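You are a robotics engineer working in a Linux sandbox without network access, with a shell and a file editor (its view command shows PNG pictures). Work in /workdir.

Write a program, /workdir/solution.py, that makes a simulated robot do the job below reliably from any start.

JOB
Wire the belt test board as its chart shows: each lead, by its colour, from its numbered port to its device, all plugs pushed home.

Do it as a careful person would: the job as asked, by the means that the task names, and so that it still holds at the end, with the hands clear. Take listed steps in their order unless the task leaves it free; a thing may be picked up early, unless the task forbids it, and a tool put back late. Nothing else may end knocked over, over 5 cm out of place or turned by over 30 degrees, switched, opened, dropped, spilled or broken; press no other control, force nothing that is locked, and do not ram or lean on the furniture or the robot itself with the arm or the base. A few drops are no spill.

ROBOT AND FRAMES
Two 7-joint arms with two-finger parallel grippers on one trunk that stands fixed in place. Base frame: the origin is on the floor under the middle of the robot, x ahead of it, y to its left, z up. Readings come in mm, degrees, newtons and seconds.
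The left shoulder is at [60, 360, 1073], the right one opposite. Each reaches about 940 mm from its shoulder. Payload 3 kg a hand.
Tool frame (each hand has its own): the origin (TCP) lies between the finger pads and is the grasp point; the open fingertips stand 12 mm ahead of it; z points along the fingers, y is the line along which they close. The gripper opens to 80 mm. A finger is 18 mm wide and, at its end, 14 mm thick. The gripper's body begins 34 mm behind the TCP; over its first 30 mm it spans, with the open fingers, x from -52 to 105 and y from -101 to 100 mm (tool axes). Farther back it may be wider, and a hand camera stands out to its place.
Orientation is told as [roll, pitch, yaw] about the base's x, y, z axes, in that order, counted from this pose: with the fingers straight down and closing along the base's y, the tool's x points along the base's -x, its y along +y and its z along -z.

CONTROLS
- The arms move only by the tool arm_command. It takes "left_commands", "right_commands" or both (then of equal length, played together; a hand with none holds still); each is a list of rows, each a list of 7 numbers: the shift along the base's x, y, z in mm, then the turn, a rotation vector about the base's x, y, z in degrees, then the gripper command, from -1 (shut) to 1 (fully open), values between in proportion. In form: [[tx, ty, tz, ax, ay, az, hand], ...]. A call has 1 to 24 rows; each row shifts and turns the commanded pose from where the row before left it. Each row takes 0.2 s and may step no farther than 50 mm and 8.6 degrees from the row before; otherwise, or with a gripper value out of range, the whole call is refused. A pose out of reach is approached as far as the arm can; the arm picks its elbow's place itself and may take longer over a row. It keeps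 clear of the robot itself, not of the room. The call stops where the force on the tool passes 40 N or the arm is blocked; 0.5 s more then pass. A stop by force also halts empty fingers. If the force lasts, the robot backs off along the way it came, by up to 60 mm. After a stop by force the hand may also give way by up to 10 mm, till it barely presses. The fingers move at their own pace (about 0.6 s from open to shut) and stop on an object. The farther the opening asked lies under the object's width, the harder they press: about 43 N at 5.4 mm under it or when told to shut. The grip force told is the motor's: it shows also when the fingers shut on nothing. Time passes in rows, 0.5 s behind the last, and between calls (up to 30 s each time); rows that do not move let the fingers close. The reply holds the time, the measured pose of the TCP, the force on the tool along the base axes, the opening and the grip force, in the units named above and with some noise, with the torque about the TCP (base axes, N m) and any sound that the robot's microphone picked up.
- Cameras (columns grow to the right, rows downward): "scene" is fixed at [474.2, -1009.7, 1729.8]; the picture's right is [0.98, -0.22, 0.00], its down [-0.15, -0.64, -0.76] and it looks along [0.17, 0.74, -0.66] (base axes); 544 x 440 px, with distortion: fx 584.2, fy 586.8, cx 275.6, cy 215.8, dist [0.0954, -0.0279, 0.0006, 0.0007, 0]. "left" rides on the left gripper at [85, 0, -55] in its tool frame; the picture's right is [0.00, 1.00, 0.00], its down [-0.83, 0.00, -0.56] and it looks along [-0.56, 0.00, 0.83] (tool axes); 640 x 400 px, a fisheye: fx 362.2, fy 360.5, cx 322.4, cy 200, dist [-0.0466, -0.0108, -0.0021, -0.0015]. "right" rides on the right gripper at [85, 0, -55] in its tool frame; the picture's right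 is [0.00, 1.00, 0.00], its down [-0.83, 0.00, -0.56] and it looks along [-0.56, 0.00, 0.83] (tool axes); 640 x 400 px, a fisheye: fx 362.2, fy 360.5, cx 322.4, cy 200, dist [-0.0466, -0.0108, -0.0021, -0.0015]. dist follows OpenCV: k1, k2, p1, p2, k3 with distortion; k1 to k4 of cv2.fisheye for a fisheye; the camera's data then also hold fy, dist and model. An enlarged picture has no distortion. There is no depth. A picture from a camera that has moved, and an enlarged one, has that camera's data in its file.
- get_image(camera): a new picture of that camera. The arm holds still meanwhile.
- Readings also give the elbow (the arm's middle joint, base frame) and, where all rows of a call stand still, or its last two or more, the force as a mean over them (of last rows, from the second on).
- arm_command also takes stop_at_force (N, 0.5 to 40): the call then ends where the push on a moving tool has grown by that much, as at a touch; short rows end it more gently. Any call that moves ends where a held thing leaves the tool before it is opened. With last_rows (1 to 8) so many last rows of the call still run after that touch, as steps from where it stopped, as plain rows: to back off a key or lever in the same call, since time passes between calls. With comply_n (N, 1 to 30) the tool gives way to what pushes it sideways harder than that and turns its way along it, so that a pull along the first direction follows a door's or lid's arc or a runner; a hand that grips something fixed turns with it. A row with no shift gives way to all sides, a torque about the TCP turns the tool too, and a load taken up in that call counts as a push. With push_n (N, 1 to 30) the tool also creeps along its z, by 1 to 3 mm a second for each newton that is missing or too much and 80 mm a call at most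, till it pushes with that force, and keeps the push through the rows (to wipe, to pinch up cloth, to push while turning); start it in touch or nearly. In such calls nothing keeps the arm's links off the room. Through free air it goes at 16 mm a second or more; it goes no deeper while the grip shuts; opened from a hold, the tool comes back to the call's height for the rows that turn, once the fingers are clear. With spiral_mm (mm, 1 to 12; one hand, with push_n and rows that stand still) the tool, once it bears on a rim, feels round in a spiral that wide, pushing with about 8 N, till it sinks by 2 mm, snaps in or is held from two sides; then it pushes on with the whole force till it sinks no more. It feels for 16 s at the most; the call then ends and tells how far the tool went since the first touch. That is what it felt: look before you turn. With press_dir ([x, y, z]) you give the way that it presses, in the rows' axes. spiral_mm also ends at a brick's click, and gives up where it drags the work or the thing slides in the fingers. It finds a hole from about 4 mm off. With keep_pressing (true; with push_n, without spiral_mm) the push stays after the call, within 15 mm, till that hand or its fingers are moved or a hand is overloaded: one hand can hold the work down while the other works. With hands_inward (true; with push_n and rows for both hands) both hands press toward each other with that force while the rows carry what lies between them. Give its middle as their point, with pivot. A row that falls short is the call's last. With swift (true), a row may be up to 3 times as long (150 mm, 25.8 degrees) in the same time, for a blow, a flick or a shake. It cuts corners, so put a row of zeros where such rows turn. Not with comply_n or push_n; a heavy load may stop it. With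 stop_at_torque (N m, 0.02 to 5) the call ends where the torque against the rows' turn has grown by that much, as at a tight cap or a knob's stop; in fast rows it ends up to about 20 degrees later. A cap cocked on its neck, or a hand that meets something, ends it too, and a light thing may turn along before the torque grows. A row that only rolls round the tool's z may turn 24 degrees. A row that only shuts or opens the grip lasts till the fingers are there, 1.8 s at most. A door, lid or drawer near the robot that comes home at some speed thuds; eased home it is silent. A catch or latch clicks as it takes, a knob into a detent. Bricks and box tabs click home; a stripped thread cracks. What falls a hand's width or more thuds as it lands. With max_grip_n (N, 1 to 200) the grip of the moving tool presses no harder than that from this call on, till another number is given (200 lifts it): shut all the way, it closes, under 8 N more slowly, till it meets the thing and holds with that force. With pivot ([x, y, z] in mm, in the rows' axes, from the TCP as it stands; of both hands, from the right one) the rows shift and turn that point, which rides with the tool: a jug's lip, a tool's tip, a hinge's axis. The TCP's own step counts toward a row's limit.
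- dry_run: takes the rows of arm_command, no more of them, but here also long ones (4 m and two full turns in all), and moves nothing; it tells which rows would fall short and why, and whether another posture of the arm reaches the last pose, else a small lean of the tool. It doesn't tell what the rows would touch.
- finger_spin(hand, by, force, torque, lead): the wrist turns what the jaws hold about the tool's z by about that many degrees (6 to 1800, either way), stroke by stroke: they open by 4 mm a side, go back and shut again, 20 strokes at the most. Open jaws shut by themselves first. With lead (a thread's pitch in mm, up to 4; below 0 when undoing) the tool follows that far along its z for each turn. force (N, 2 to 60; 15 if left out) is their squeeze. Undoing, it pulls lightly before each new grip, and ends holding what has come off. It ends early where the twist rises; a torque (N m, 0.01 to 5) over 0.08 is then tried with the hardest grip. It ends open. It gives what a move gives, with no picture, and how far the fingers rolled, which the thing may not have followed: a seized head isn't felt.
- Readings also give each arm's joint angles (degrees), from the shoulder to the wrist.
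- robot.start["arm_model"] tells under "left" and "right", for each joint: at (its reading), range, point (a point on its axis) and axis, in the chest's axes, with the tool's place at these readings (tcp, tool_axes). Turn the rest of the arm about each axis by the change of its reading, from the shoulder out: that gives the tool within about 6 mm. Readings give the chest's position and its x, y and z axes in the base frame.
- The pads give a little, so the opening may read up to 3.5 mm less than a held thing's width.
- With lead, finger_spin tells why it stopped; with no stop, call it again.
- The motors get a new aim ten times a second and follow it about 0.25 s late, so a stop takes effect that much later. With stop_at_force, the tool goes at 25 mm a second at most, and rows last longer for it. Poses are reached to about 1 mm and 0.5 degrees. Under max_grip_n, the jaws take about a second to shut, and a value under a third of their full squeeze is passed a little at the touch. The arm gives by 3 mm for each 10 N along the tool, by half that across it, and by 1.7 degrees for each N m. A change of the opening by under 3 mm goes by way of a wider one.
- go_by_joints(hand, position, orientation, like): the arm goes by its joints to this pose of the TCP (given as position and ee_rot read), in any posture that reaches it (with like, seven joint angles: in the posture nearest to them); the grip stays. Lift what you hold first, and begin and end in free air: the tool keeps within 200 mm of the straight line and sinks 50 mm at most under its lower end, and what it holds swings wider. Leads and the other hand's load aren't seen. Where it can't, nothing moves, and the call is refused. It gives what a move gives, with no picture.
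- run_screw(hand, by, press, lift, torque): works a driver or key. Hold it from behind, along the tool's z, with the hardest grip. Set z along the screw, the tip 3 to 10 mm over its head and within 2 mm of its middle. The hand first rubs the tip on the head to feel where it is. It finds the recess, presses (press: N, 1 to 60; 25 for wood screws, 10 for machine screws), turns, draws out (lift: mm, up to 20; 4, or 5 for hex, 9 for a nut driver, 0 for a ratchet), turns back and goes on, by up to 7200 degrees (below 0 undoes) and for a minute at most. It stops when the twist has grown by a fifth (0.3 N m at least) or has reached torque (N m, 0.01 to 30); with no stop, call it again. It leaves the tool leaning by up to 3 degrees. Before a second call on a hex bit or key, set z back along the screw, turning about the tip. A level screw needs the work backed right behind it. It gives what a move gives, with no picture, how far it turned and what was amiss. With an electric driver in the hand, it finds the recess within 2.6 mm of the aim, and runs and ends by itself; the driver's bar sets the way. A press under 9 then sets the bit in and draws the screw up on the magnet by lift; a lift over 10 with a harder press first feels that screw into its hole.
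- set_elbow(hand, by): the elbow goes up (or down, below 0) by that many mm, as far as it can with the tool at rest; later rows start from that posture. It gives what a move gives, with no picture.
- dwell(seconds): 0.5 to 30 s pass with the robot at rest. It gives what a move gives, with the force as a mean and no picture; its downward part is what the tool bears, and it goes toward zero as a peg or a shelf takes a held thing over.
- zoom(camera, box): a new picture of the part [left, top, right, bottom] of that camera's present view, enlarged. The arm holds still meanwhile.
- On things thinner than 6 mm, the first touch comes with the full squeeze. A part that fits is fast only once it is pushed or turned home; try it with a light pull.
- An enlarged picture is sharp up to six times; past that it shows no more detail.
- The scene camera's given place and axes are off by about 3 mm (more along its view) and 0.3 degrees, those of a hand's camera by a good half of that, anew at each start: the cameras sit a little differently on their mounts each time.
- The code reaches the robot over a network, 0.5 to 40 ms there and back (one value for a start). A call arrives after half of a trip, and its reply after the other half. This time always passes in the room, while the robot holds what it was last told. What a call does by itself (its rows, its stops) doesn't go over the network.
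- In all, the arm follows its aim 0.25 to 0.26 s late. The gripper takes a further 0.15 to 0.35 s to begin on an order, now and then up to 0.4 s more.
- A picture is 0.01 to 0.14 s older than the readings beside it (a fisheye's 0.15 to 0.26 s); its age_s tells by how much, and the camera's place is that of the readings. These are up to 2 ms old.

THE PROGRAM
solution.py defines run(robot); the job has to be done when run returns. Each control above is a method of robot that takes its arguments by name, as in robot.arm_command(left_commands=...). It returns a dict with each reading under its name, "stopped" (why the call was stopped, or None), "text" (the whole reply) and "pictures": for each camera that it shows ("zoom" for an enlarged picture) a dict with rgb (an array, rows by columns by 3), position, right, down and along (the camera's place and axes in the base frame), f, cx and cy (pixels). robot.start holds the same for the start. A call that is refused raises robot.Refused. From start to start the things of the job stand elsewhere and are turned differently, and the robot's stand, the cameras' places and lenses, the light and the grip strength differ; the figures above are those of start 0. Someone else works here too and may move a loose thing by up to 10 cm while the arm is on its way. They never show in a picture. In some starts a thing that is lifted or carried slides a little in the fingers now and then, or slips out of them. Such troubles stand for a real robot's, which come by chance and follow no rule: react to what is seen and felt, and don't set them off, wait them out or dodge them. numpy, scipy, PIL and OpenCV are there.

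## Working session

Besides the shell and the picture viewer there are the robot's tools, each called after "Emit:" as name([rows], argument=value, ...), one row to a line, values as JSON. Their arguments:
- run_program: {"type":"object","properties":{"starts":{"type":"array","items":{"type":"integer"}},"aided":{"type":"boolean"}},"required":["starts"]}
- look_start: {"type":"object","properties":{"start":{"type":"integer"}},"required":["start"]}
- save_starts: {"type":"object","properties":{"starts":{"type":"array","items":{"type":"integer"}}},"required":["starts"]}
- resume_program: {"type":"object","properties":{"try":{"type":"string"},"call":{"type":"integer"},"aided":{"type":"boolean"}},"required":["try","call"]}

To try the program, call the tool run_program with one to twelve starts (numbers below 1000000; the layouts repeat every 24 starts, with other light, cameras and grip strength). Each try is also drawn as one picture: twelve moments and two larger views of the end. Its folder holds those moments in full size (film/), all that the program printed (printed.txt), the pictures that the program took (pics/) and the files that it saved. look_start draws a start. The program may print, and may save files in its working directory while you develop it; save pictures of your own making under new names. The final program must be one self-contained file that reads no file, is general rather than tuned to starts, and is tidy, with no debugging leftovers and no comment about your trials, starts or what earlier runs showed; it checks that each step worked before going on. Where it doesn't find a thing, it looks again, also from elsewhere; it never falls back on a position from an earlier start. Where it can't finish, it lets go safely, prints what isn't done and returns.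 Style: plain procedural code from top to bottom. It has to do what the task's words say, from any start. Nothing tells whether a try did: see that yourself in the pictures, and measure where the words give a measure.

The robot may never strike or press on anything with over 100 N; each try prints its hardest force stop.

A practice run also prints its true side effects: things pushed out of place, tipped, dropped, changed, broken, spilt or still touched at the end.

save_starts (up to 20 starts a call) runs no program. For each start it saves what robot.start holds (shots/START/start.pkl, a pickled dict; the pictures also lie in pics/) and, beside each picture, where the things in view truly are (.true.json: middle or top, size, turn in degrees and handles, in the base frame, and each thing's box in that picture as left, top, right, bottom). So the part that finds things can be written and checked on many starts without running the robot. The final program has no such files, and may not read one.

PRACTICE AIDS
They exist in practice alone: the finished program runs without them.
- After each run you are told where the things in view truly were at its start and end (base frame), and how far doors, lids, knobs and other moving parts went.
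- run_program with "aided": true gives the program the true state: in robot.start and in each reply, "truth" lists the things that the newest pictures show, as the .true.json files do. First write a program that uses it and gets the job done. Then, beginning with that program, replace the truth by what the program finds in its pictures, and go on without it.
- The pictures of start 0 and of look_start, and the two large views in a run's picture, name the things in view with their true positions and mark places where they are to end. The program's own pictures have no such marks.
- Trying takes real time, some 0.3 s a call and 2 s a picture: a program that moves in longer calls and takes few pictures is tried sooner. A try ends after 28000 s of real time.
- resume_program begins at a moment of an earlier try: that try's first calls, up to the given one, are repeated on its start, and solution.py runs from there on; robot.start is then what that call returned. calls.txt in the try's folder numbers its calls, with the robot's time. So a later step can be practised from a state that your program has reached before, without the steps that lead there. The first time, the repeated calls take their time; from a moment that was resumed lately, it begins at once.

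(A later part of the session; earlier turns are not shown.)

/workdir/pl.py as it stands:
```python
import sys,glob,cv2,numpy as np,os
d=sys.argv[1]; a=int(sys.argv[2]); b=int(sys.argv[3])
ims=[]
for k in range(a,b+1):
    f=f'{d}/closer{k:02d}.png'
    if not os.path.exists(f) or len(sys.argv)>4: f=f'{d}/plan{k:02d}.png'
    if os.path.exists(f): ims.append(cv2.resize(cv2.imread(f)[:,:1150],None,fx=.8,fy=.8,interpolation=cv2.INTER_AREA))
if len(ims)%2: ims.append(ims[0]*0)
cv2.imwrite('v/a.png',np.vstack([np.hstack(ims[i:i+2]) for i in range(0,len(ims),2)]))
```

```bash
cd /workdir; cat > lg.py <<'E'
import sys,re
a=int(sys.argv[2]) if len(sys.argv)>2 else 0; b=int(sys.argv[3]) if len(sys.argv)>3 else 99
n=0; out=''
for l in open(sys.argv[1]+'/log.txt'):
    l=re.sub(r'\s+',' ',l.strip())
    if l.startswith('plan'): n=int(l.split()[1])
    if not a<=n<=b: continue
    if re.match(r'carry True None [\d.]+ ',l) and float(l.split()[3])>.8 or l.startswith('chart') or l.startswith('leads'): continue
    l=re.sub(r'stopped in row (\d+) \(\w+ hand\): (the force on the tool changed|it sank and bears).*?(True|False)?$',r'S \3',l); l=l.replace(' None','').replace('the push on the tool','push')
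    l=re.sub(r'^closer \d+ t=\d+ real \d+ n\d+ ','~',l); l=re.sub(r'real \d+ ','',l); l=re.sub(r'^lowered (\S+) .*',r'low \1',l); l=re.sub(r'^shut (\S+) .*',r'gap \1',l); l=l.replace('array','').replace('np.float64','')
    if l.startswith('plan') and l.endswith('none'): out+=' N'; continue
    if l.startswith('~') and l!='~none': l='~'+' '.join(l.split()[2:4])
    out+=('\n'+l[5:] if l.startswith('plan') else ' ;'+l[:150])
print(out)
E
python3 lg.py runs/015_start0; python3 pl.py runs/015_start0 1 14
```

```text
1 t=61 n38 R blue>pull relay c0.1 yaw 66 l10 f0 w14 b158 at -135,-373 ;~relay c0.1 ;low 1.4 ;gap 3.2
2 t=94 n58 R green>pull relay c0.1 yaw 69 l10 f0 w14 b158 at -228,-351 ;~relay c0.1 ;low 1.3 ;gap 3.3
3 t=129 n78 R purple>-255 direct c0.0 yaw -61 l10 f0 w23 b7 at -182,-47 ;~direct c0.0 ;low 1.5 ;gap 13.9 ;fit [-3.03 1.45 -1.54 -0.4 -0.46] 1.0 0.06 ;push [12.1 0.2 0.2] [-1.7 -0.1 0.5] S True
4 t=172 n107 R purple>-84 direct c0.3 yaw 34 l10 f0 w28 b7 at -88,10 ;~direct c0.3 ;low 1.4 ;gap 14.1 ;fit [-4.05 1.44 -1.61 -1.47 -0.34] 1.0 0.06 ;push [11.8 0.3 -0.1] [-0.3 -0.9 0.1] S True ;seated purple -84 0.5 true (4, [770.0, -84.0, 792.0], 90)
5 t=211 n134 L orange>0 direct c0.0 yaw -102 l10 f0 w23 b7 at -150,238 ;~direct c0.0 ;low 1.4 ;gap 13.8 ;fit [-3.2 1.22 -1.56 -0.95 -0.36] 1.0 0.07 ;push [10.6 -0.1 -0.1] [-1. 0. 0.9] S True ;seated purple -84 0.62 true (5, [770.0, -84.0, 792.0], 90)
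6 t=253 n161 L orange>-345 relay c6.9 yaw -6 l10 f180 w14 b20 at -233,39 ;~relay c6.9 ;low 1.4 ;gap 3.0 ;spot (([-172., 96., 14.]), (90.0))
7 t=288 n184 L orange>-345 relay c6.9 yaw -14 l10 f180 w14 b20 at -234,56 ;~relay c6.9 ;low 1.6 ;gap 2.6 ;spot (([-172., 144., 14.]), (90.0))
8 t=321 n206 L orange>-345 relay c6.9 yaw -21 l10 f180 w14 b20 at -233,64 ;~relay c6.9 ;low 1.3 ;gap 2.5 ;spot (([-172., 192., 14.]), (75.0)) ;seated orange 0 1.0 true (8, [764.0, 2.0, 791.0], 93)
9 t=357 n227 L orange>-345 relay c7.1 yaw -6 l10 f180 w14 b29 at -227,46 ;~relay c6.9 ;low 1.3 ;gap 2.7 ;spot (([-136., 112., 14.]), (75.0)) ;seated orange 0 1.0 true (9, [764.0, 0.0, 789.0], 96)
10 t=392 n250 L orange>-345 relay c6.9 yaw -29 l10 f180 w14 b20 at -234,71 ;~relay c6.9 ;low 1.5 ;gap 3.0 ;spot (([-208., 112., 14.]), (105.0)) ;seated orange 0 0.38 true (10, [764.0, 0.0, 789.0], 96) ;fit [84.06 0. 0. -0.43 -0.09] nan 0.0 ;inspect orange 0 true (10, [764.0, 0.0, 789.0], 96)
11 t=430 n276 L orange>0 relay c8.7 yaw 12 l10 f0 w14 b122 at -131,273 ;~none
12 t=447 n285 L yellow>-175 relay c10.1 yaw -60 l10 f0 w19 b170 at -91,369 ;~relay c10.4 ;low 1.6 ;gap 3.0 ;spot (([-172., 160., 14.]), (75.0))
13 t=488 n309 R yellow>-175 direct c0.0 yaw 47 l10 f0 w23 b7 at -101,125 ;~direct c0.0 ;low 1.3 ;gap 14.1 ;fit [-3.83 1.51 -1.91 3.44 0.85] 1.0 0.06 ;push [12.3 0.7 0.2] [-0.8 -0.4 1.1] S True ;seated purple -84 0.64 true (13, [770.0, -84.0, 792.0], 90)
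14 t=531 n336 L yellow>84 direct c0.0 yaw 82 l10 f0 w23 b7 at -176,51 ;~direct c0.0 ;low 1.4 ;gap 14.0 ;fit [-6.65 1.46 -1.65 1.91 0.63] 1.0 0.06 ;push [11.3 1.2 0.9] [-1.5 0.3 0. ] S True ;seated yellow 84 0.66 true (14, [770.0, 84.0, 792.0], 89) ;seated purple -84 0.66 true (14, [770.0, -84.0, 792.0], 90)
15 t=574 n360 R blue>-42 direct c2.7 yaw 136 l10 f0 w36 b7 at -106,-434 ;~direct c3.8 ;low 8.7 ;seated yellow 84 0.58 true (15, [770.0, 84.0, 792.0], 89) ;seated purple -84 0.64 true (15, [770.0, -84.0, 792.0], 90)
16 t=597 n374 R blue>-42 direct c6.4 yaw 136 l10 f0 w36 b7 at -106,-433 ;~direct c6.7 ;low 11.2 ;seated yellow 84 0.71 true (16, [770.0, 84.0, 792.0], 89)
17 t=622 n391 R blue>-42 relay c7.1 yaw 102 l10 f0 w14 b47 at -95,-473 ;~relay c7.4 ;low 1.3 ;gap 2.6 ;spot (([-184., -256., 14.]), (105.0))
18 t=658 n414 R blue>-42 direct c0.0 yaw 74 l10 f0 w23 b7 at -118,-353 ;~direct c0.0 ;low 1.3 ;gap 13.8 ;fit [-3.95 1.41 -1.72 3.89 0.57] 0.99 0.06 ;push [11.7 0.4 0.9] [-1.9 -0.5 -1. ] S True ;seated yellow 84 0.62 true (18, [770.0, 84.0, 792.0], 89) ;seated purple -84 0.7 true (18, [770.0, -84.0, 792.0], 90)
19 t=697 n440 L blue>210 relay c6.9 yaw 5 l10 f180 w14 b20 at -233,-80 ;~relay c6.9 ;low 1.4 ;gap 3.6 ;spot (([-172., 240., 14.]), (75.0)) ;seated blue -42 0.0 true (19, [770.0, -42.0, 792.0], 89) ;fit [78.14 0. 0. -0.4 -0. ] nan 0.0 ;inspect blue -42 true (19, [770.0, -42.0, 792.0], 89)
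20 t=737 n465 R green>335 relay c5.0 yaw 89 l10 f0 w23 b7 at -157,-439 ;~relay c5.0 ;low 1.5 ;gap 14.1 ;spot (([-148., 64., 14.]), (60.0)) ;carry False stopped in row 13 (right hand): the held thing left the tool; the commanded pose is now the measured one 0.0 [-0.6 0.8 -1.5] ;seated purple -255 0.53 true (20, [770.0, -255.0, 792.0], 91) N N N ;seated yellow -175 0.7 true (23, [770.0, -175.0, 792.0], 89) ;seated purple -255 0.69 true (23, [770.0, -255.0, 792.0], 91) N N ;seated yellow -175 0.48 true (25, [770.0, -175.0, 792.0], 89) ;fit [ 0.39 0.42 -0. -1.04 -0.5 ] 1.0 0.04 ;inspect yellow -175 -0.39 true (25, [770.0, -175.0, 792.0], 89) ;seated purple -255 0.47 true (25, [770.0, -255.0, 792.0], 91) ;fit [ 0.32 0.54 -0. 4.11 -0.08] 1.0 0.04 ;inspect purple -255 -0.32 true (25, [770.0, -255.0, 792.0], 91) N N N N N N ;seated purple -84 0.73 true (31, [770.0, -84.0, 792.0], 90) N N N N N N N N ;seated purple -84 0.78 true (39, [770.0, -84.0, 792.0], 90) N N N N N N ;end 992.0
```

View /workdir/v/a.png

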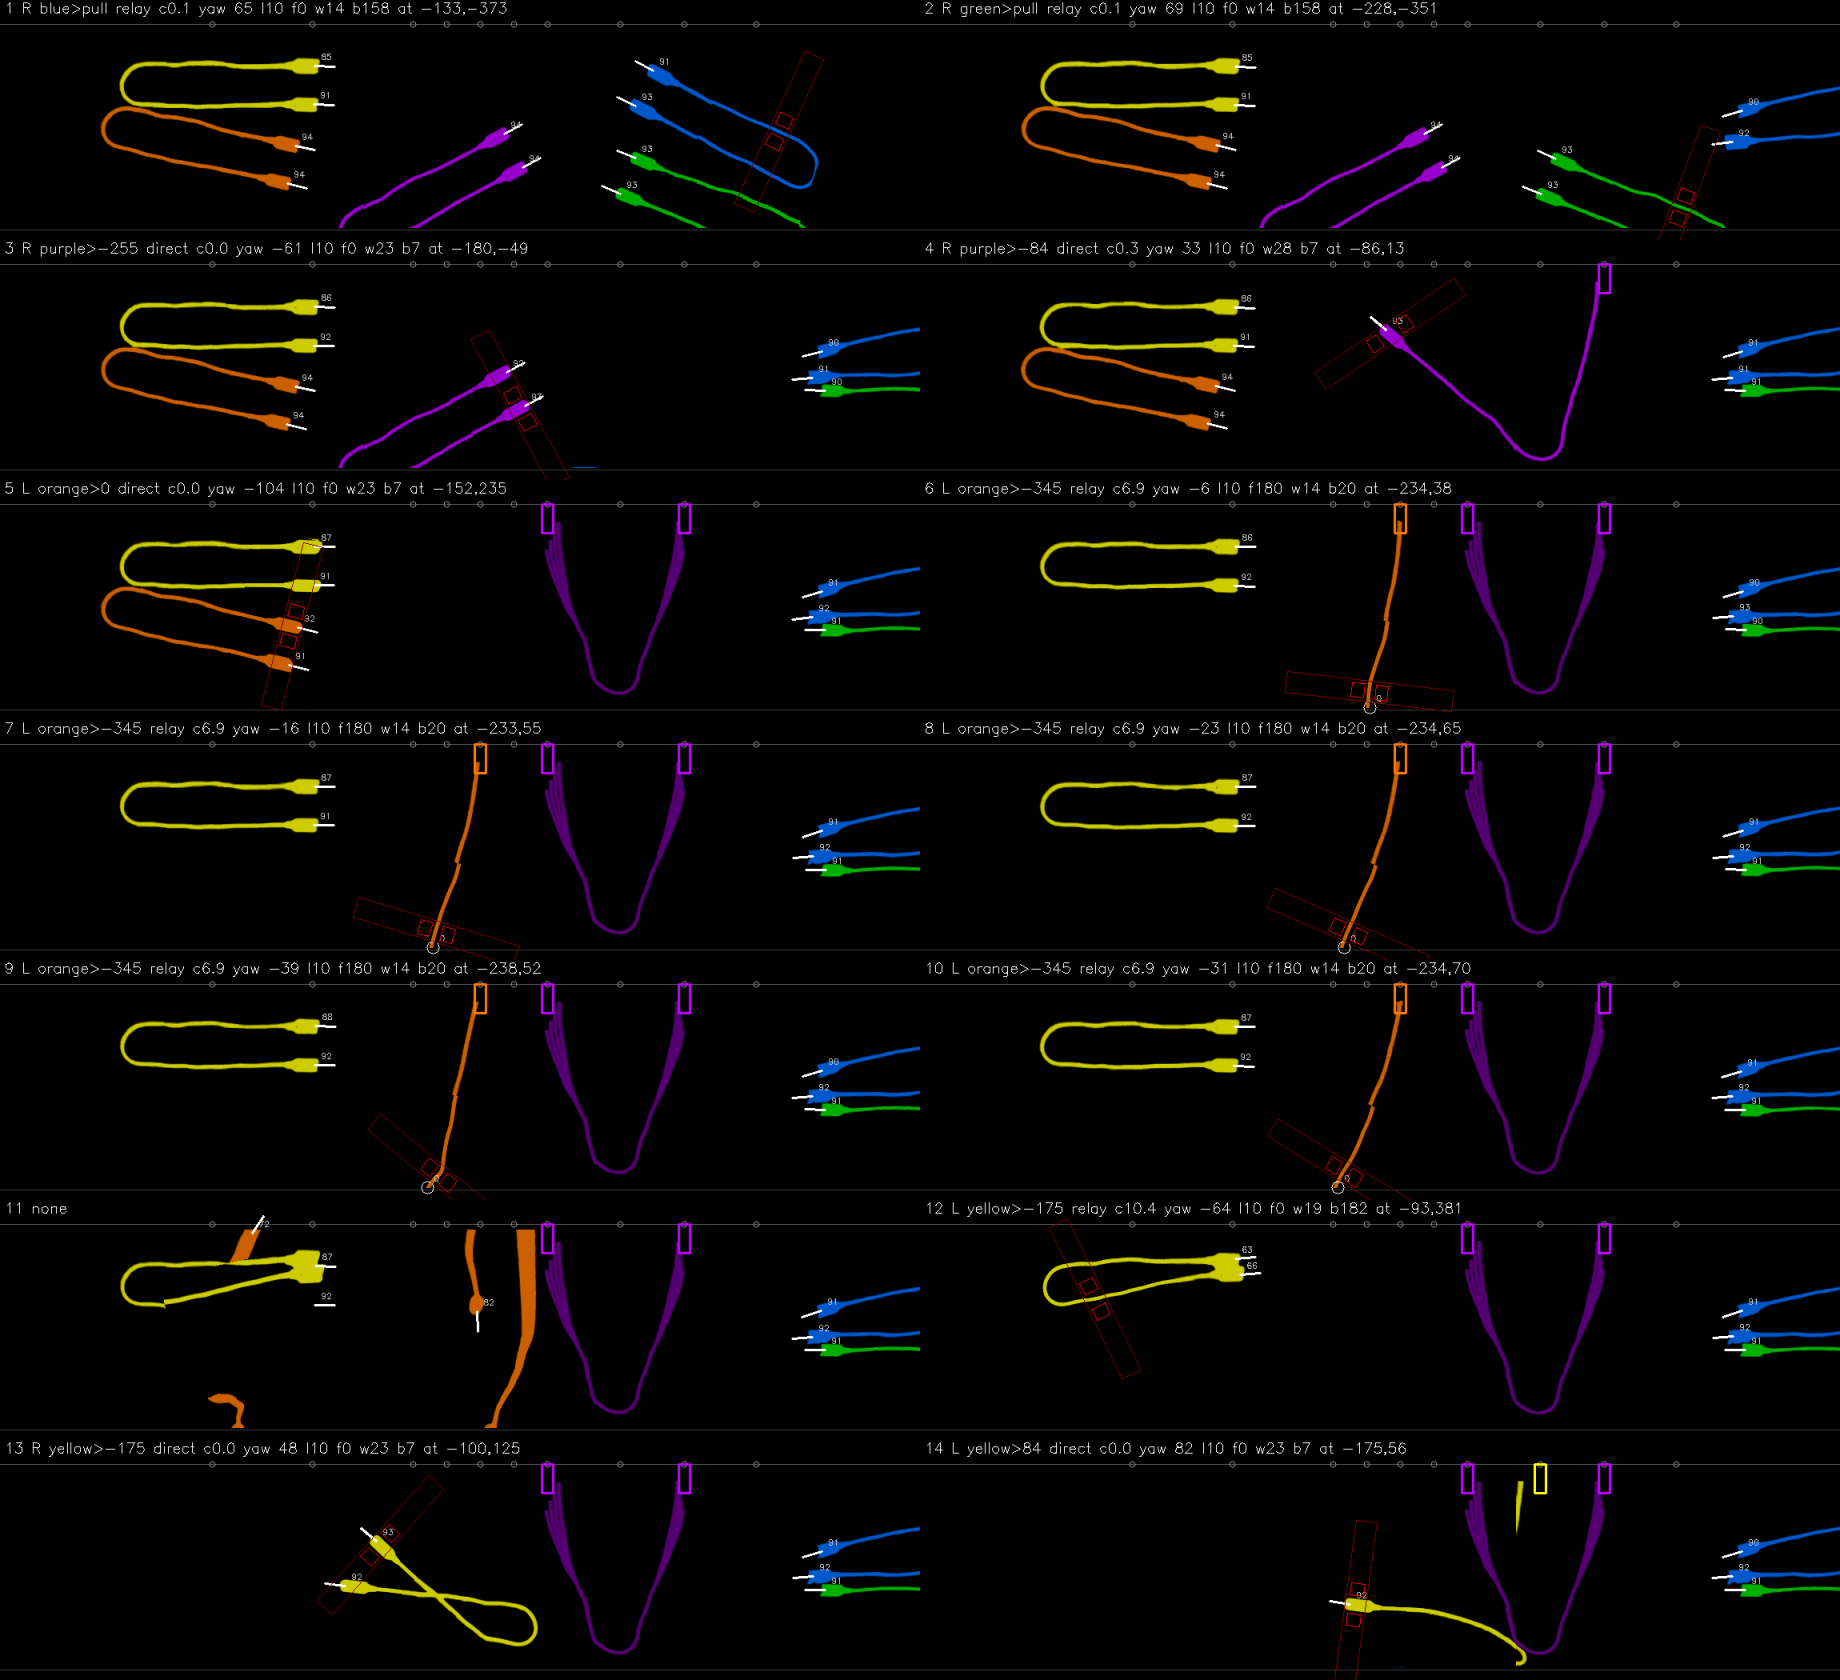

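```bash
cd /workdir && cat > pl.py <<'E'
import sys,glob,cv2,numpy as np,os
d=sys.argv[1]; ks=[]
for a in sys.argv[2].split(','):
    a=a.split('-'); ks+=range(int(a[0]),int(a[-1])+1)
ims=[]
for k in ks:
    f=f'{d}/closer{k:02d}.png'
    if not os.path.exists(f) or len(sys.argv)<4: f=f'{d}/plan{k:02d}.png'
    if os.path.exists(f): ims.append(cv2.copyMakeBorder(cv2.resize(cv2.imread(f)[:,80:],None,fx=.55,fy=.55,interpolation=cv2.INTER_AREA),0,0,0,2,cv2.BORDER_CONSTANT,value=(90,90,90)))
while len(ims)%3: ims.append(ims[0]*0)
cv2.imwrite(os.environ.get('O','v/a.png'),np.vstack([np.hstack(ims[i:i+3]) for i in range(0,len(ims),3)]))
E
python3 lg.py runs/015_start7 | sed -E 's/ ;seated \w+ \S+ \S+ true \([0-9]+, \[770[^)]*\)//g'; python3 pl.py runs/015_start7 1-33
```

```text
1 t=62 n38 R blue>pull relay c0.1 yaw 63 l10 f0 w14 b158 at -151,-384 ;~relay c0.1 ;low -0.1 ;gap 2.4
2 t=97 n58 R green>pull relay c0.1 yaw 113 l10 f0 w14 b158 at -187,-388 ;~relay c0.1 ;low -0.1 ;gap 3.3
3 t=130 n77 R purple>-255 direct c0.0 yaw -68 l10 f0 w23 b7 at -127,-81 ;~direct c0.0 ;low -0.1 ;gap 14.4 ;fit [-3.62 -0.23 -0.11 -0.96 0.13] 1.0 0.06 ;push [11.8 0.7 -0.2] [-2.3 0.5 -1.1] S True
4 t=172 n105 L purple>-84 relay c7.3 yaw -1 l10 f180 w14 b38 at -233,-204 ;~none
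5 t=187 n113 R purple>-84 relay c8.1 yaw -18 l10 f180 w14 b74 at -197,-214 ;~relay c7.7 ;low 0.0 ;gap 2.9 ;spot (([-172., -112., 14.]), (90.0)) ;seated purple -255 1.0 true (5, [767.0, -304.0, 793.0], 89)
6 t=223 n134 L purple>-84 relay c6.9 yaw -14 l10 f180 w14 b20 at -233,-20 ;~relay c6.9 ;low 0.0 ;gap 2.4 ;spot (([-172., -64., 14.]), (75.0)) ;seated purple -255 1.0 true (6, [767.0, -304.0, 792.0], 89)
7 t=258 n156 R purple>-84 direct c0.8 yaw 128 l10 f0 w28 b7 at -235,-47 ;~direct c1.2 ;low -0.2 ;gap 13.9 ;fit [-3.52 -0.37 -1.75 5.66 0.47] 0.98 0.07 ;push [8.3 1.2 1.9] [-1.1 -0.3 -0.1] S False ;fit [-4.18 -0.5 -1.58 -0.58 0.12] 1.0 0.06 ;push [11.7 0.6 0.1] [ 0.3 1. -1. ] S True ;seated purple -255 1.0 true (7, [767.0, -304.0, 792.0], 89)
8 t=323 n194 R orange>-345 direct c1.2 yaw -74 l10 f0 w44 b7 at -109,127 ;~direct c1.2 ;low -0.2 ;gap 14.0 ;fit [-2.21 -0.74 0.5 11.07 -1.1 ] 0.96 0.06 ;push [ 7. -0.4 4.4] [-1. -0.2 1. ] S False ;fit [-3.59 -0.31 0.55 -0.54 -0.13] 1.0 0.07 ;push [10.8 0.6 -0.1] [-1. 0.6 -0.2] S True ;seated purple -255 1.0 true (8, [767.0, -304.0, 792.0], 89)
9 t=385 n231 R orange>0 direct c0.0 yaw 33 l10 f0 w23 b7 at -138,-88 ;~direct c0.0 ;low -0.1 ;gap 13.6 ;fit [-2.98 -0.42 -0.36 -0.86 0.43] 1.0 0.07 ;push [11.5 0.8 0.4] [-2. 0.9 -1.2] S True ;seated purple -255 1.0 true (9, [767.0, -304.0, 792.0], 90)
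10 t=423 n258 L yellow>84 direct c1.2 yaw -47 l10 f0 w36 b7 at -93,201 ;~direct c1.2 ;low -0.3 ;gap 13.7 ;fit [-7.25 -0.69 0.44 -0.4 0.08] 1.0 0.07 ;push [11.9 0.5 0. ] [-1.3 0.2 0.5] S True ;seated purple -255 1.0 true (10, [767.0, -304.0, 792.0], 90)
11 t=461 n284 L yellow>-175 relay c7.0 yaw 10 l10 f0 w14 b47 at -72,207 ;~relay c7.0 ;low -0.1 ;gap 2.7 ;spot (([-184., 240., 14.]), (90.0)) ;seated purple -255 1.0 true (11, [767.0, -304.0, 792.0], 90)
12 t=495 n306 R yellow>-175 direct c0.0 yaw 87 l10 f0 w23 b7 at -181,224 ;~direct c0.0 ;low 0.0 ;gap 14.1 ;fit [-2.01 -0.15 -0.36 7.49 0.12] 0.98 0.06 ;push [8.7 0.8 1.7] [-1.4 1.1 -0.2] S False ;fit [-3.25 -0.76 -0.05 0.82 0.18] 1.0 0.06 ;push [11.6 0.5 -0.4] [-1.8 0.2 1. ] S True ;seated purple -255 1.0 true (12, [767.0, -304.0, 792.0], 90)
13 t=551 n344 R green>335 relay c6.8 yaw 65 l10 f0 w14 b38 at -165,-486 ;~relay c7.0 ;low -0.3 ;gap 3.1 ;spot (([-172., 304., 14.]), (75.0)) ;seated purple -255 1.0 true (13, [767.0, -304.0, 792.0], 90)
14 t=590 n368 L green>335 direct c0.0 yaw 73 l10 f0 w23 b7 at -172,298 ;~direct c0.0 ;low 0.0 ;gap 14.0 ;fit [-0.95 -0.52 -0.95 -0.07 0.59] 0.99 0.07 ;push [12.9 0.5 -0.7] [-2.5 0.3 0.1] S True ;seated purple -255 1.0 true (14, [767.0, -304.0, 792.0], 90)
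15 t=630 n393 L green>42 direct c0.0 yaw -90 l10 f0 w23 b7 at -187,-65 ;~direct c2.3 ;low -0.3 ;gap 14.1 ;fit [-8.72 -0.97 -0.15 2.19 0.18] 0.99 0.05 ;push [13.2 0.1 0.7] [-1.3 -0.3 0. ] S True ;seated purple -255 1.0 true (15, [767.0, -304.0, 792.0], 90)
16 t=668 n415 R blue>210 relay c6.9 yaw 73 l10 f0 w14 b38 at -84,-448 ;~relay c7.0 ;low 0.0 ;gap 2.6 ;spot (([-136., 192., 14.]), (60.0)) ;seated purple -255 1.0 true (16, [767.0, -304.0, 792.0], 90)
17 t=706 n436 L blue>210 direct c0.0 yaw 64 l10 f0 w23 b7 at -140,181 ;~direct c0.0 ;low 0.0 ;gap 14.1 ;fit [-1.82 -0.68 -0.03 13.61 5.77] 0.89 0.11 ;push [8.7 1.6 6.7] [-2.2 -0. -0.6] S False ;fit [-2.47 -0.63 0.31 15.78 4.61] 0.88 0.1 ;push [7.6 1.6 7.5] [-2.5 0.6 -0.2] S False ;fit [-1.98 -0.55 0.42 17.96 4.11] 0.89 0.11 ;push [ 3. -2.5 0.1] [-8.7 2.3 -0.7] False ;spot (([-184., 0., 14.]), (-105.0)) ;seated purple -255 1.0 true (17, [767.0, -304.0, 792.0], 90)
18 t=828 n490 L blue>210 direct c0.0 yaw -109 l10 f0 w23 b7 at -172,12 ;~direct c0.9 ;low -0.3 ;gap 13.9 ;fit [-4. -0.49 1.77 10.92 -0.11] 0.99 0.05 ;push [11.1 0.5 1.3] [-1.8 0.4 -0.2] S True ;seated purple -255 1.0 true (18, [767.0, -304.0, 792.0], 90)
19 t=872 n517 L blue>-42 relay c7.5 yaw 29 l10 f180 w14 b47 at -130,160 ;~none ;seated purple -255 1.0 true (19, [767.0, -304.0, 792.0], 90)
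20 t=883 n526 L blue>-42 relay c9.9 yaw 23 l10 f180 w14 b65 at -114,167 ;~none ;seated purple -255 1.0 true (20, [767.0, -304.0, 792.0], 90)
21 t=894 n535 L blue>-42 relay c10.7 yaw 7 l10 f180 w14 b11 at -166,147 ;~none ;seated purple -255 1.0 true (21, [767.0, -304.0, 792.0], 90)
22 t=904 n544 L blue>-42 relay c12.2 yaw -23 l10 f180 w26 b11 at -165,147 ;~none ;seated purple -255 1.0 true (22, [767.0, -304.0, 792.0], 90)
23 t=917 n554 L blue>-42 relay c12.2 yaw 17 l10 f180 w48 b83 at -102,190 ;~relay c10.5 ;low 0.1 ;gap 0.0 ;seated blue 210 1.0 true (23, [768.0, 159.0, 793.0], 88) ;fit [ 0.95 0.62 0. 9.84 -0.32] 0.98 0.1 ;inspect purple -84 -0.95 true (23, [770.0, -134.0, 792.0], 89) ;seated purple -255 1.0 true (23, [767.0, -304.0, 792.0], 90)
24 t=944 n573 R blue>-42 relay c8.3 yaw 98 l10 f180 w20 b65 at -113,-44 ;~none ;seated blue 210 1.0 true (24, [767.0, 161.0, 792.0], 90) ;seated purple -255 1.0 true (24, [767.0, -304.0, 792.0], 90)
25 t=959 n582 L blue>-42 relay c6.9 yaw -19 l10 f180 w14 b20 at -234,253 ;~relay c6.9 ;low -0.1 ;gap 2.7 ;spot (([-208., 256., 14.]), (105.0)) ;seated blue 210 0.0 true (25, [767.0, 161.0, 792.0], 90) ;fit [ 7.82e+01 0.00e+00 0.00e+00 -4.20e-01 -1.00e-02] nan 0.0 ;inspect blue 210 true (25, [767.0, 161.0, 792.0], 90) ;fit [ 0.55 0.15 -0. 3.3 0.46] 1.0 0.04 ;inspect yellow 84 -0.55 true (25, [770.0, 34.0, 792.0], 90) ;seated purple -255 1.0 true (25, [767.0, -304.0, 792.0], 90)
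26 t=998 n608 L blue>210 relay c6.7 yaw -28 l10 f180 w28 b3 at -143,-4 ;~none ;seated purple -255 1.0 true (26, [767.0, -304.0, 792.0], 90)
27 t=1008 n616 R blue>-42 direct c0.0 yaw 2 l10 f0 w23 b7 at -189,41 ;~direct c0.0 ;low -0.1 ;gap 14.2 ;fit [-3.38 -0.46 -0.74 -0.76 0.04] 1.0 0.07 ;push [11.8 0.9 -0.5] [-0.2 -0.2 0.2] S True ;seated blue -42 1.0 true (27, [771.0, -92.0, 792.0], 90) ;seated purple -255 1.0 true (27, [767.0, -304.0, 792.0], 90)
28 t=1044 n642 L blue>210 relay c8.7 yaw 24 l10 f0 w14 b122 at -147,102 ;~relay c8.7 ;low 0.0 ;gap 0.1 ;seated blue -42 1.0 true (28, [771.0, -92.0, 792.0], 90) ;seated purple -255 1.0 true (28, [767.0, -304.0, 792.0], 90)
29 t=1066 n658 L blue>210 relay c9.5 yaw 24 l10 f0 w14 b158 at -183,85 ;~relay c9.5 ;low 0.0 ;gap 0.1 ;seated blue -42 1.0 true (29, [771.0, -92.0, 792.0], 90) ;seated purple -255 1.0 true (29, [767.0, -304.0, 792.0], 90)
30 t=1087 n675 L blue>210 relay c10.3 yaw 49 l10 f0 w14 b194 at -217,60 ;~relay c10.6 ;low 0.0 ;gap 3.1 ;spot (([-172., 288., 14.]), (75.0)) ;seated blue -42 0.0 true (30, [771.0, -92.0, 792.0], 90) ;fit [78.74 -0. 0. -0.41 0. ] nan 0.0 ;inspect blue -42 true (30, [771.0, -92.0, 792.0], 90) ;seated purple -255 1.0 true (30, [767.0, -304.0, 792.0], 90)
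31 t=1124 n697 L blue>210 direct c2.2 yaw -199 l10 f0 w23 b7 at -125,252 ;~none ;seated purple -255 1.0 true (31, [767.0, -304.0, 792.0], 90) N ;seated purple -255 1.0 true (32, [767.0, -304.0, 792.0], 90) N ;seated purple -255 1.0 true (33, [767.0, -304.0, 792.0], 90) N ;seated purple -255 1.0 true (34, [767.0, -304.0, 792.0], 90) N ;seated purple -255 1.0 true (35, [767.0, -304.0, 792.0], 90) N ;seated purple -255 1.0 true (36, [767.0, -304.0, 792.0], 90) N ;seated purple -255 1.0 true (37, [767.0, -304.0, 792.0], 90) N ;seated purple -255 1.0 true (38, [767.0, -304.0, 792.0], 90) N ;seated purple -255 1.0 true (39, [767.0, -304.0, 792.0], 90) N ;seated purple -255 1.0 true (40, [767.0, -304.0, 792.0], 90) N ;seated purple -255 1.0 true (41, [767.0, -304.0, 792.0], 90) N ;seated purple -255 1.0 true (42, [767.0, -304.0, 792.0], 90) N ;seated purple -255 1.0 true (43, [767.0, -304.0, 792.0], 90) N ;seated purple -255 1.0 true (44, [767.0, -304.0, 792.0], 90) N ;end 1266.7
```

View /workdir/v/a.png

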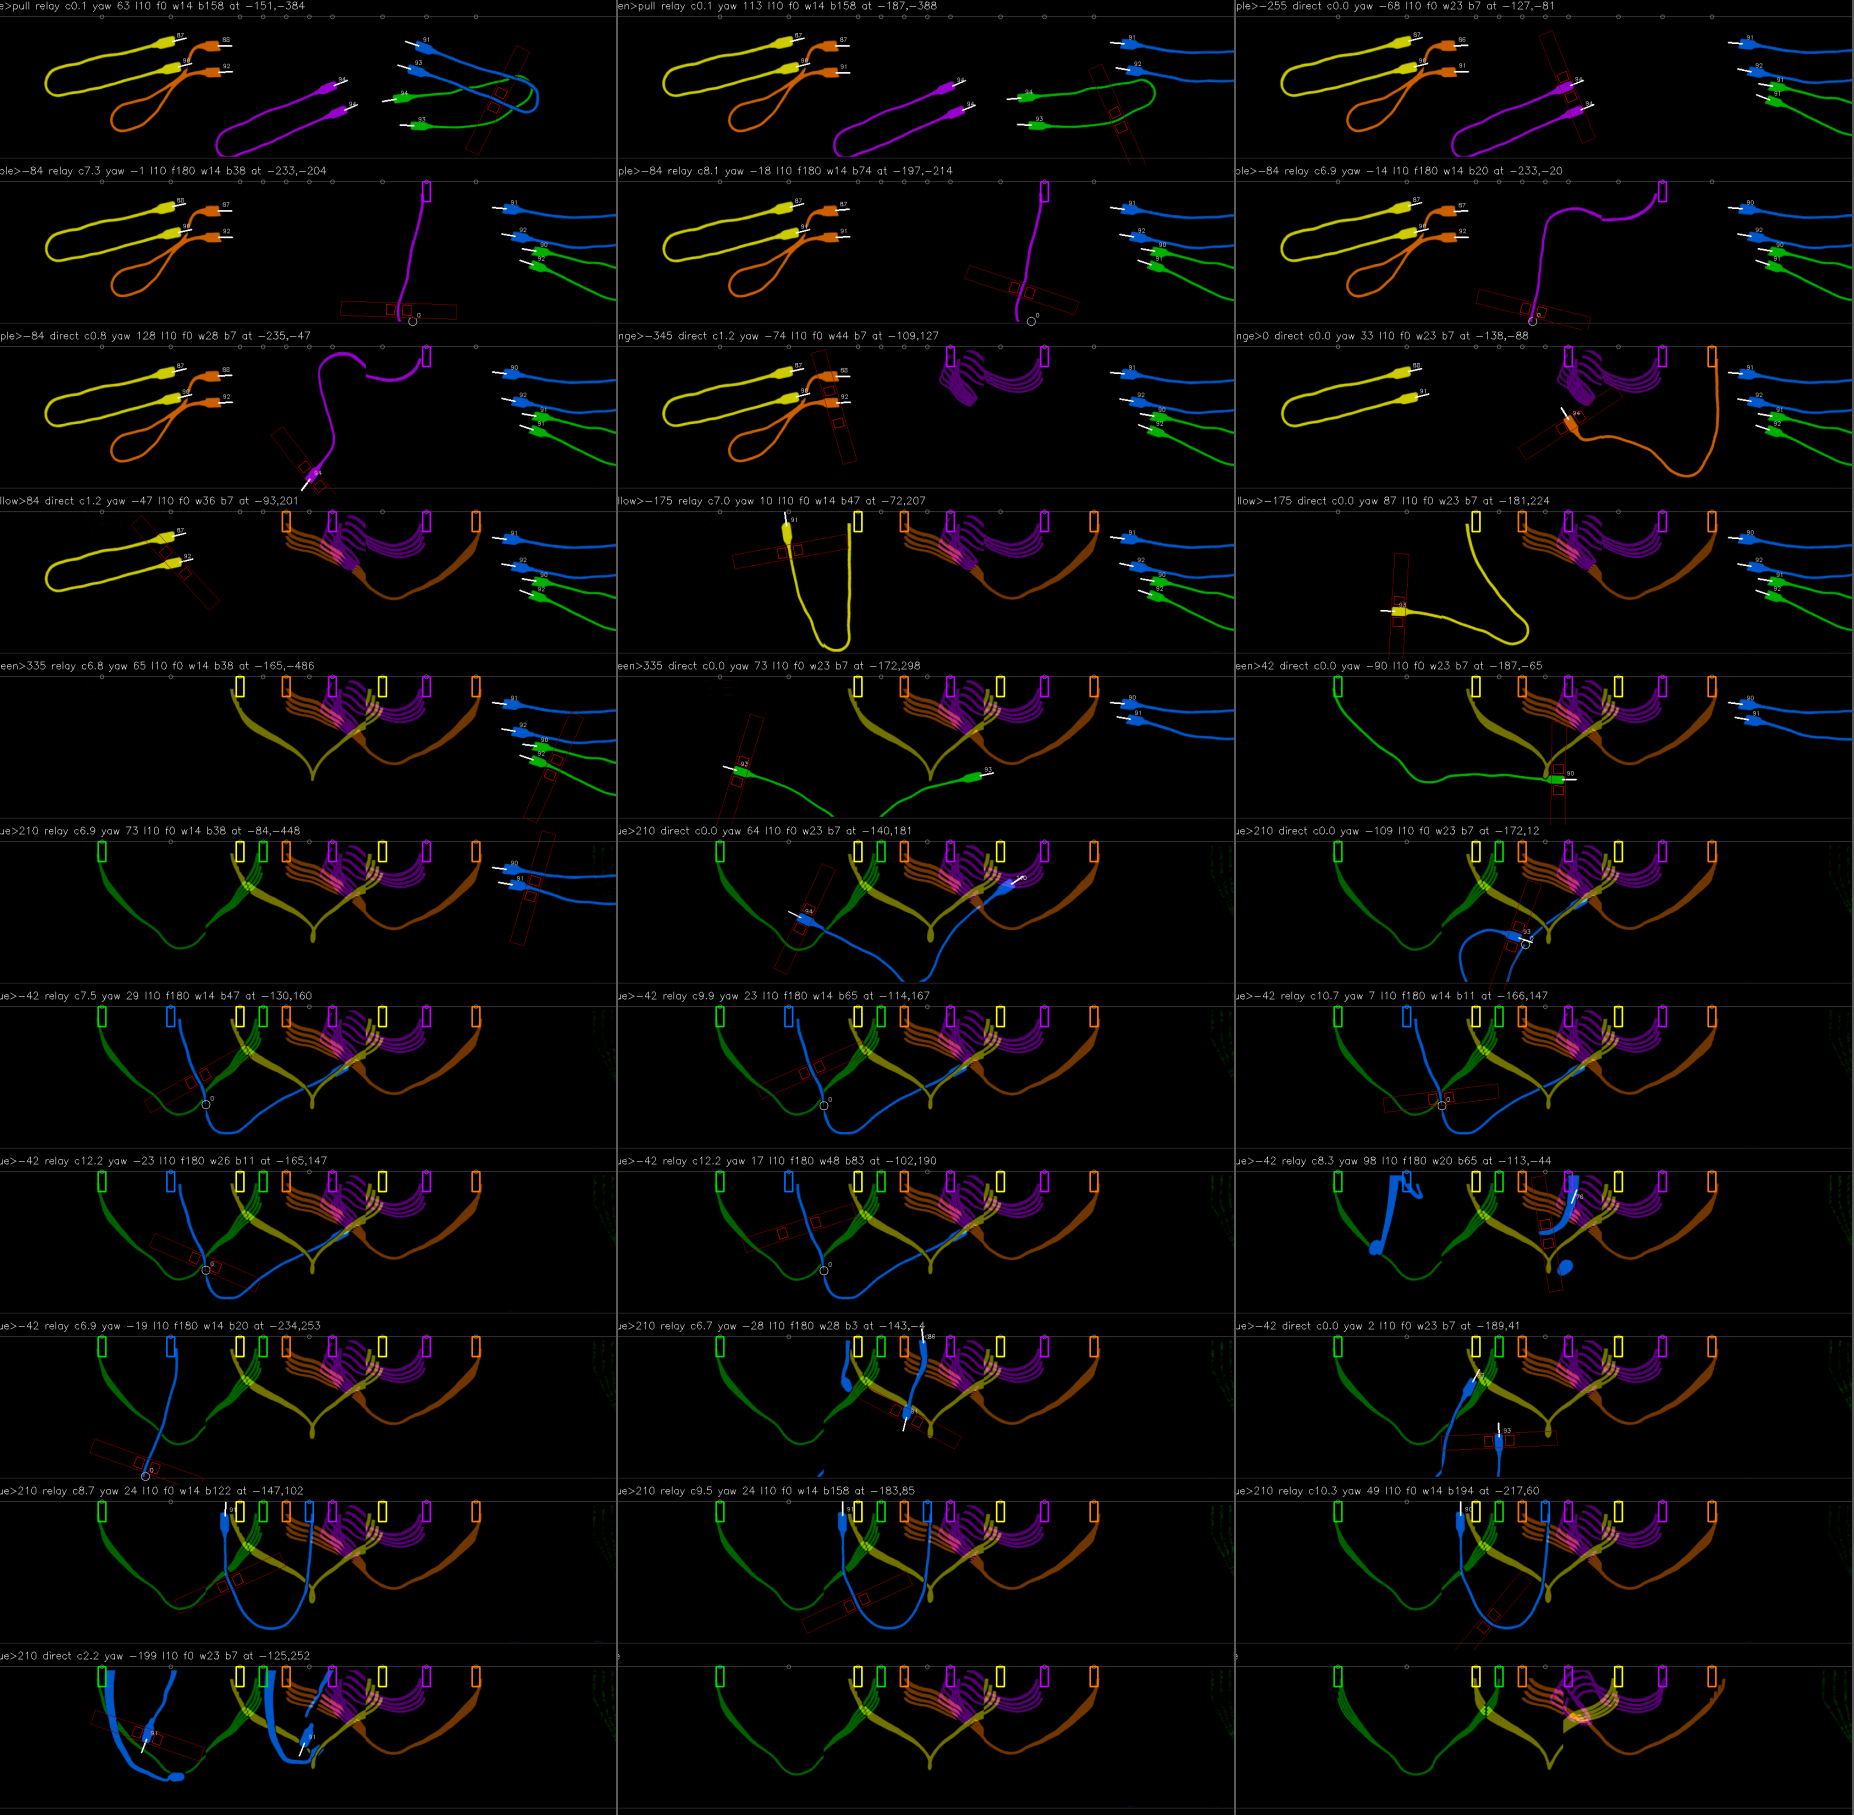

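```bash
cd /workdir && ls runs/015_start7/fit* | tr '\n' ' '; cat sheet.py; python3 sheet.py v/a.png 5 370 n runs/015_start7/fit0[378]* runs/015_start7/fit12* runs/015_start7/fit17* ; ls runs/015_start7/pics | head -5;  ls runs/015_start7/pics | wc -l; sed -n '690,700p' runs/015_start7/calls.txt; ls runs/015_start7/pics/*.png | tail -60 | xargs -n1 basename | tr '\n' ' '
```

```text
runs/015_start7/fit03_01.png runs/015_start7/fit07_02.png runs/015_start7/fit07_03.png runs/015_start7/fit08_04.png runs/015_start7/fit08_05.png runs/015_start7/fit09_06.png runs/015_start7/fit10_07.png runs/015_start7/fit12_08.png runs/015_start7/fit12_09.png runs/015_start7/fit14_10.png runs/015_start7/fit15_11.png runs/015_start7/fit17_12.png runs/015_start7/fit17_13.png runs/015_start7/fit17_14.png runs/015_start7/fit18_15.png runs/015_start7/fit23_16.png runs/015_start7/fit25_17.png runs/015_start7/fit25_18.png runs/015_start7/fit27_19.png runs/015_start7/fit30_20.png import sys,glob,cv2,numpy as np
def sheet(files,out,cols=3,w=640,rot=False):
    ims=[]
    for f in files:
        im=cv2.imread(f)
        if rot: im=im[::-1,::-1]
        im=cv2.resize(im,(w,int(im.shape[0]*w/im.shape[1])),interpolation=cv2.INTER_AREA)
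        cv2.putText(im,f.split('/')[-1][:-4],(5,18),0,.6,(0,255,255),2); ims.append(im)
    rows=[]
    for i in range(0,len(ims),cols):
        r=ims[i:i+cols]; H=max(x.shape[0] for x in r)
        r=[np.pad(x,((0,H-x.shape[0]),(0,0),(0,0))) for x in r]; r=np.hstack(r)
        rows.append(np.pad(r,((0,0),(0,cols*w-r.shape[1]),(0,0))))
    cv2.imwrite(out,np.vstack(rows))
if __name__=='__main__':
    a=sys.argv; sheet(a[5:],a[1],int(a[2]),int(a[3]),a[4]=='r')
000_left.json
000_left.png
000_right.json
000_right.png
000_scene.json
406
690 1114.9 s get_image
691 1117.2 s arm_command
692 1117.2 s get_image
693 1119.0 s arm_command
694 1119.0 s get_image
695 1120.8 s arm_command
696 1123.7 s arm_command
697 1123.7 s zoom
698 1129.4 s arm_command
699 1134.7 s arm_command
700 1136.2 s arm_command
682_zoom.png 692_right.png 694_right.png 696_left.png 700_left.png 709_left.png 711_left.png 713_right.png 716_left.png 726_left.png 728_left.png 730_right.png 733_left.png 746_left.png 748_left.png 750_right.png 753_zoom.png 757_left.png 761_left.png 763_left.png 765_right.png 768_left.png 770_left.png 772_right.png 776_left.png 778_left.png 780_right.png 783_left.png 785_left.png 787_right.png 790_left.png 792_left.png 794_right.png 797_left.png 799_left.png 801_right.png 804_left.png 806_left.png 808_right.png 811_left.png 813_left.png 815_right.png 818_left.png 820_left.png 822_right.png 825_left.png 828_left.png 830_right.png 833_left.png 835_left.png 837_right.png 840_left.png 842_left.png 844_right.png 847_left.png 849_left.png 851_right.png 854_left.png 856_left.png 858_right.png 
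```

View /workdir/v/a.png

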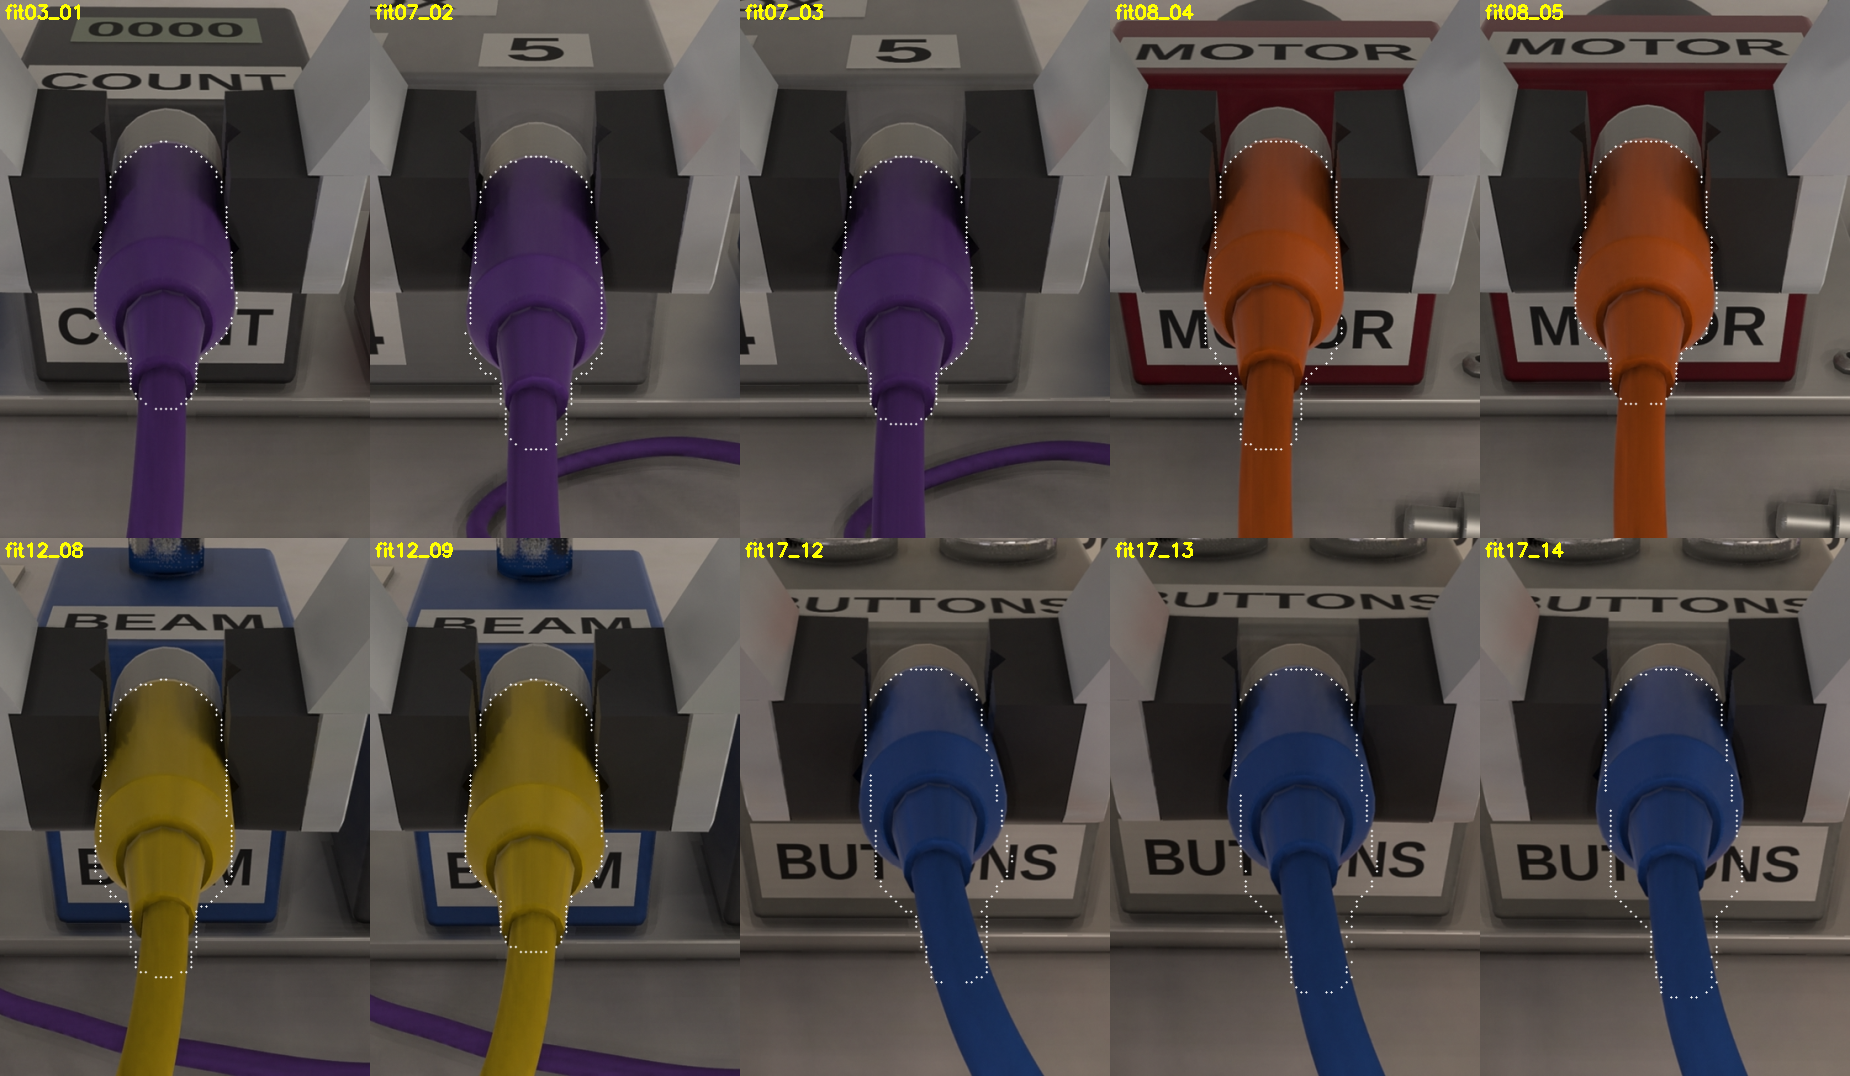

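```bash
cd /workdir && cat runs/015_start7/pics/682_zoom.json; echo; cat > at.py <<'E'
import sys,glob,re
d=sys.argv[1]; t0,t1=map(float,sys.argv[2:4])
ts=[float(l.split()[1]) for l in open(d+'/calls.txt') if l.split()[3] in('get_image','zoom')]
fs=sorted((f for f in glob.glob(d+'/pics/*.png') if not f.split('/')[-1].startswith('000')),key=lambda f:int(f.split('/')[-1].split('_')[0]))
if len(ts)!=len(fs): print('mismatch',len(ts),len(fs),file=sys.stderr)
print(' '.join(f for t,f in zip(ts,fs) if t0<=t<=t1))
E
python3 sheet.py v/a.png 3 620 r $(python3 at.py runs/015_start7 917 946) $(python3 at.py runs/015_start7 975 999) $(python3 at.py runs/015_start7 1110 1126)
```

```text
{"position": [623.1, -93.5, 866.3], "right": [0.0022, 1.0, -0.0001], "down": [0.7157, -0.0014, 0.6984], "along": [0.6984, -0.0017, -0.7157], "f": 929.0, "cx": 327.7, "cy": 26.4, "age_s": 0.198}
```

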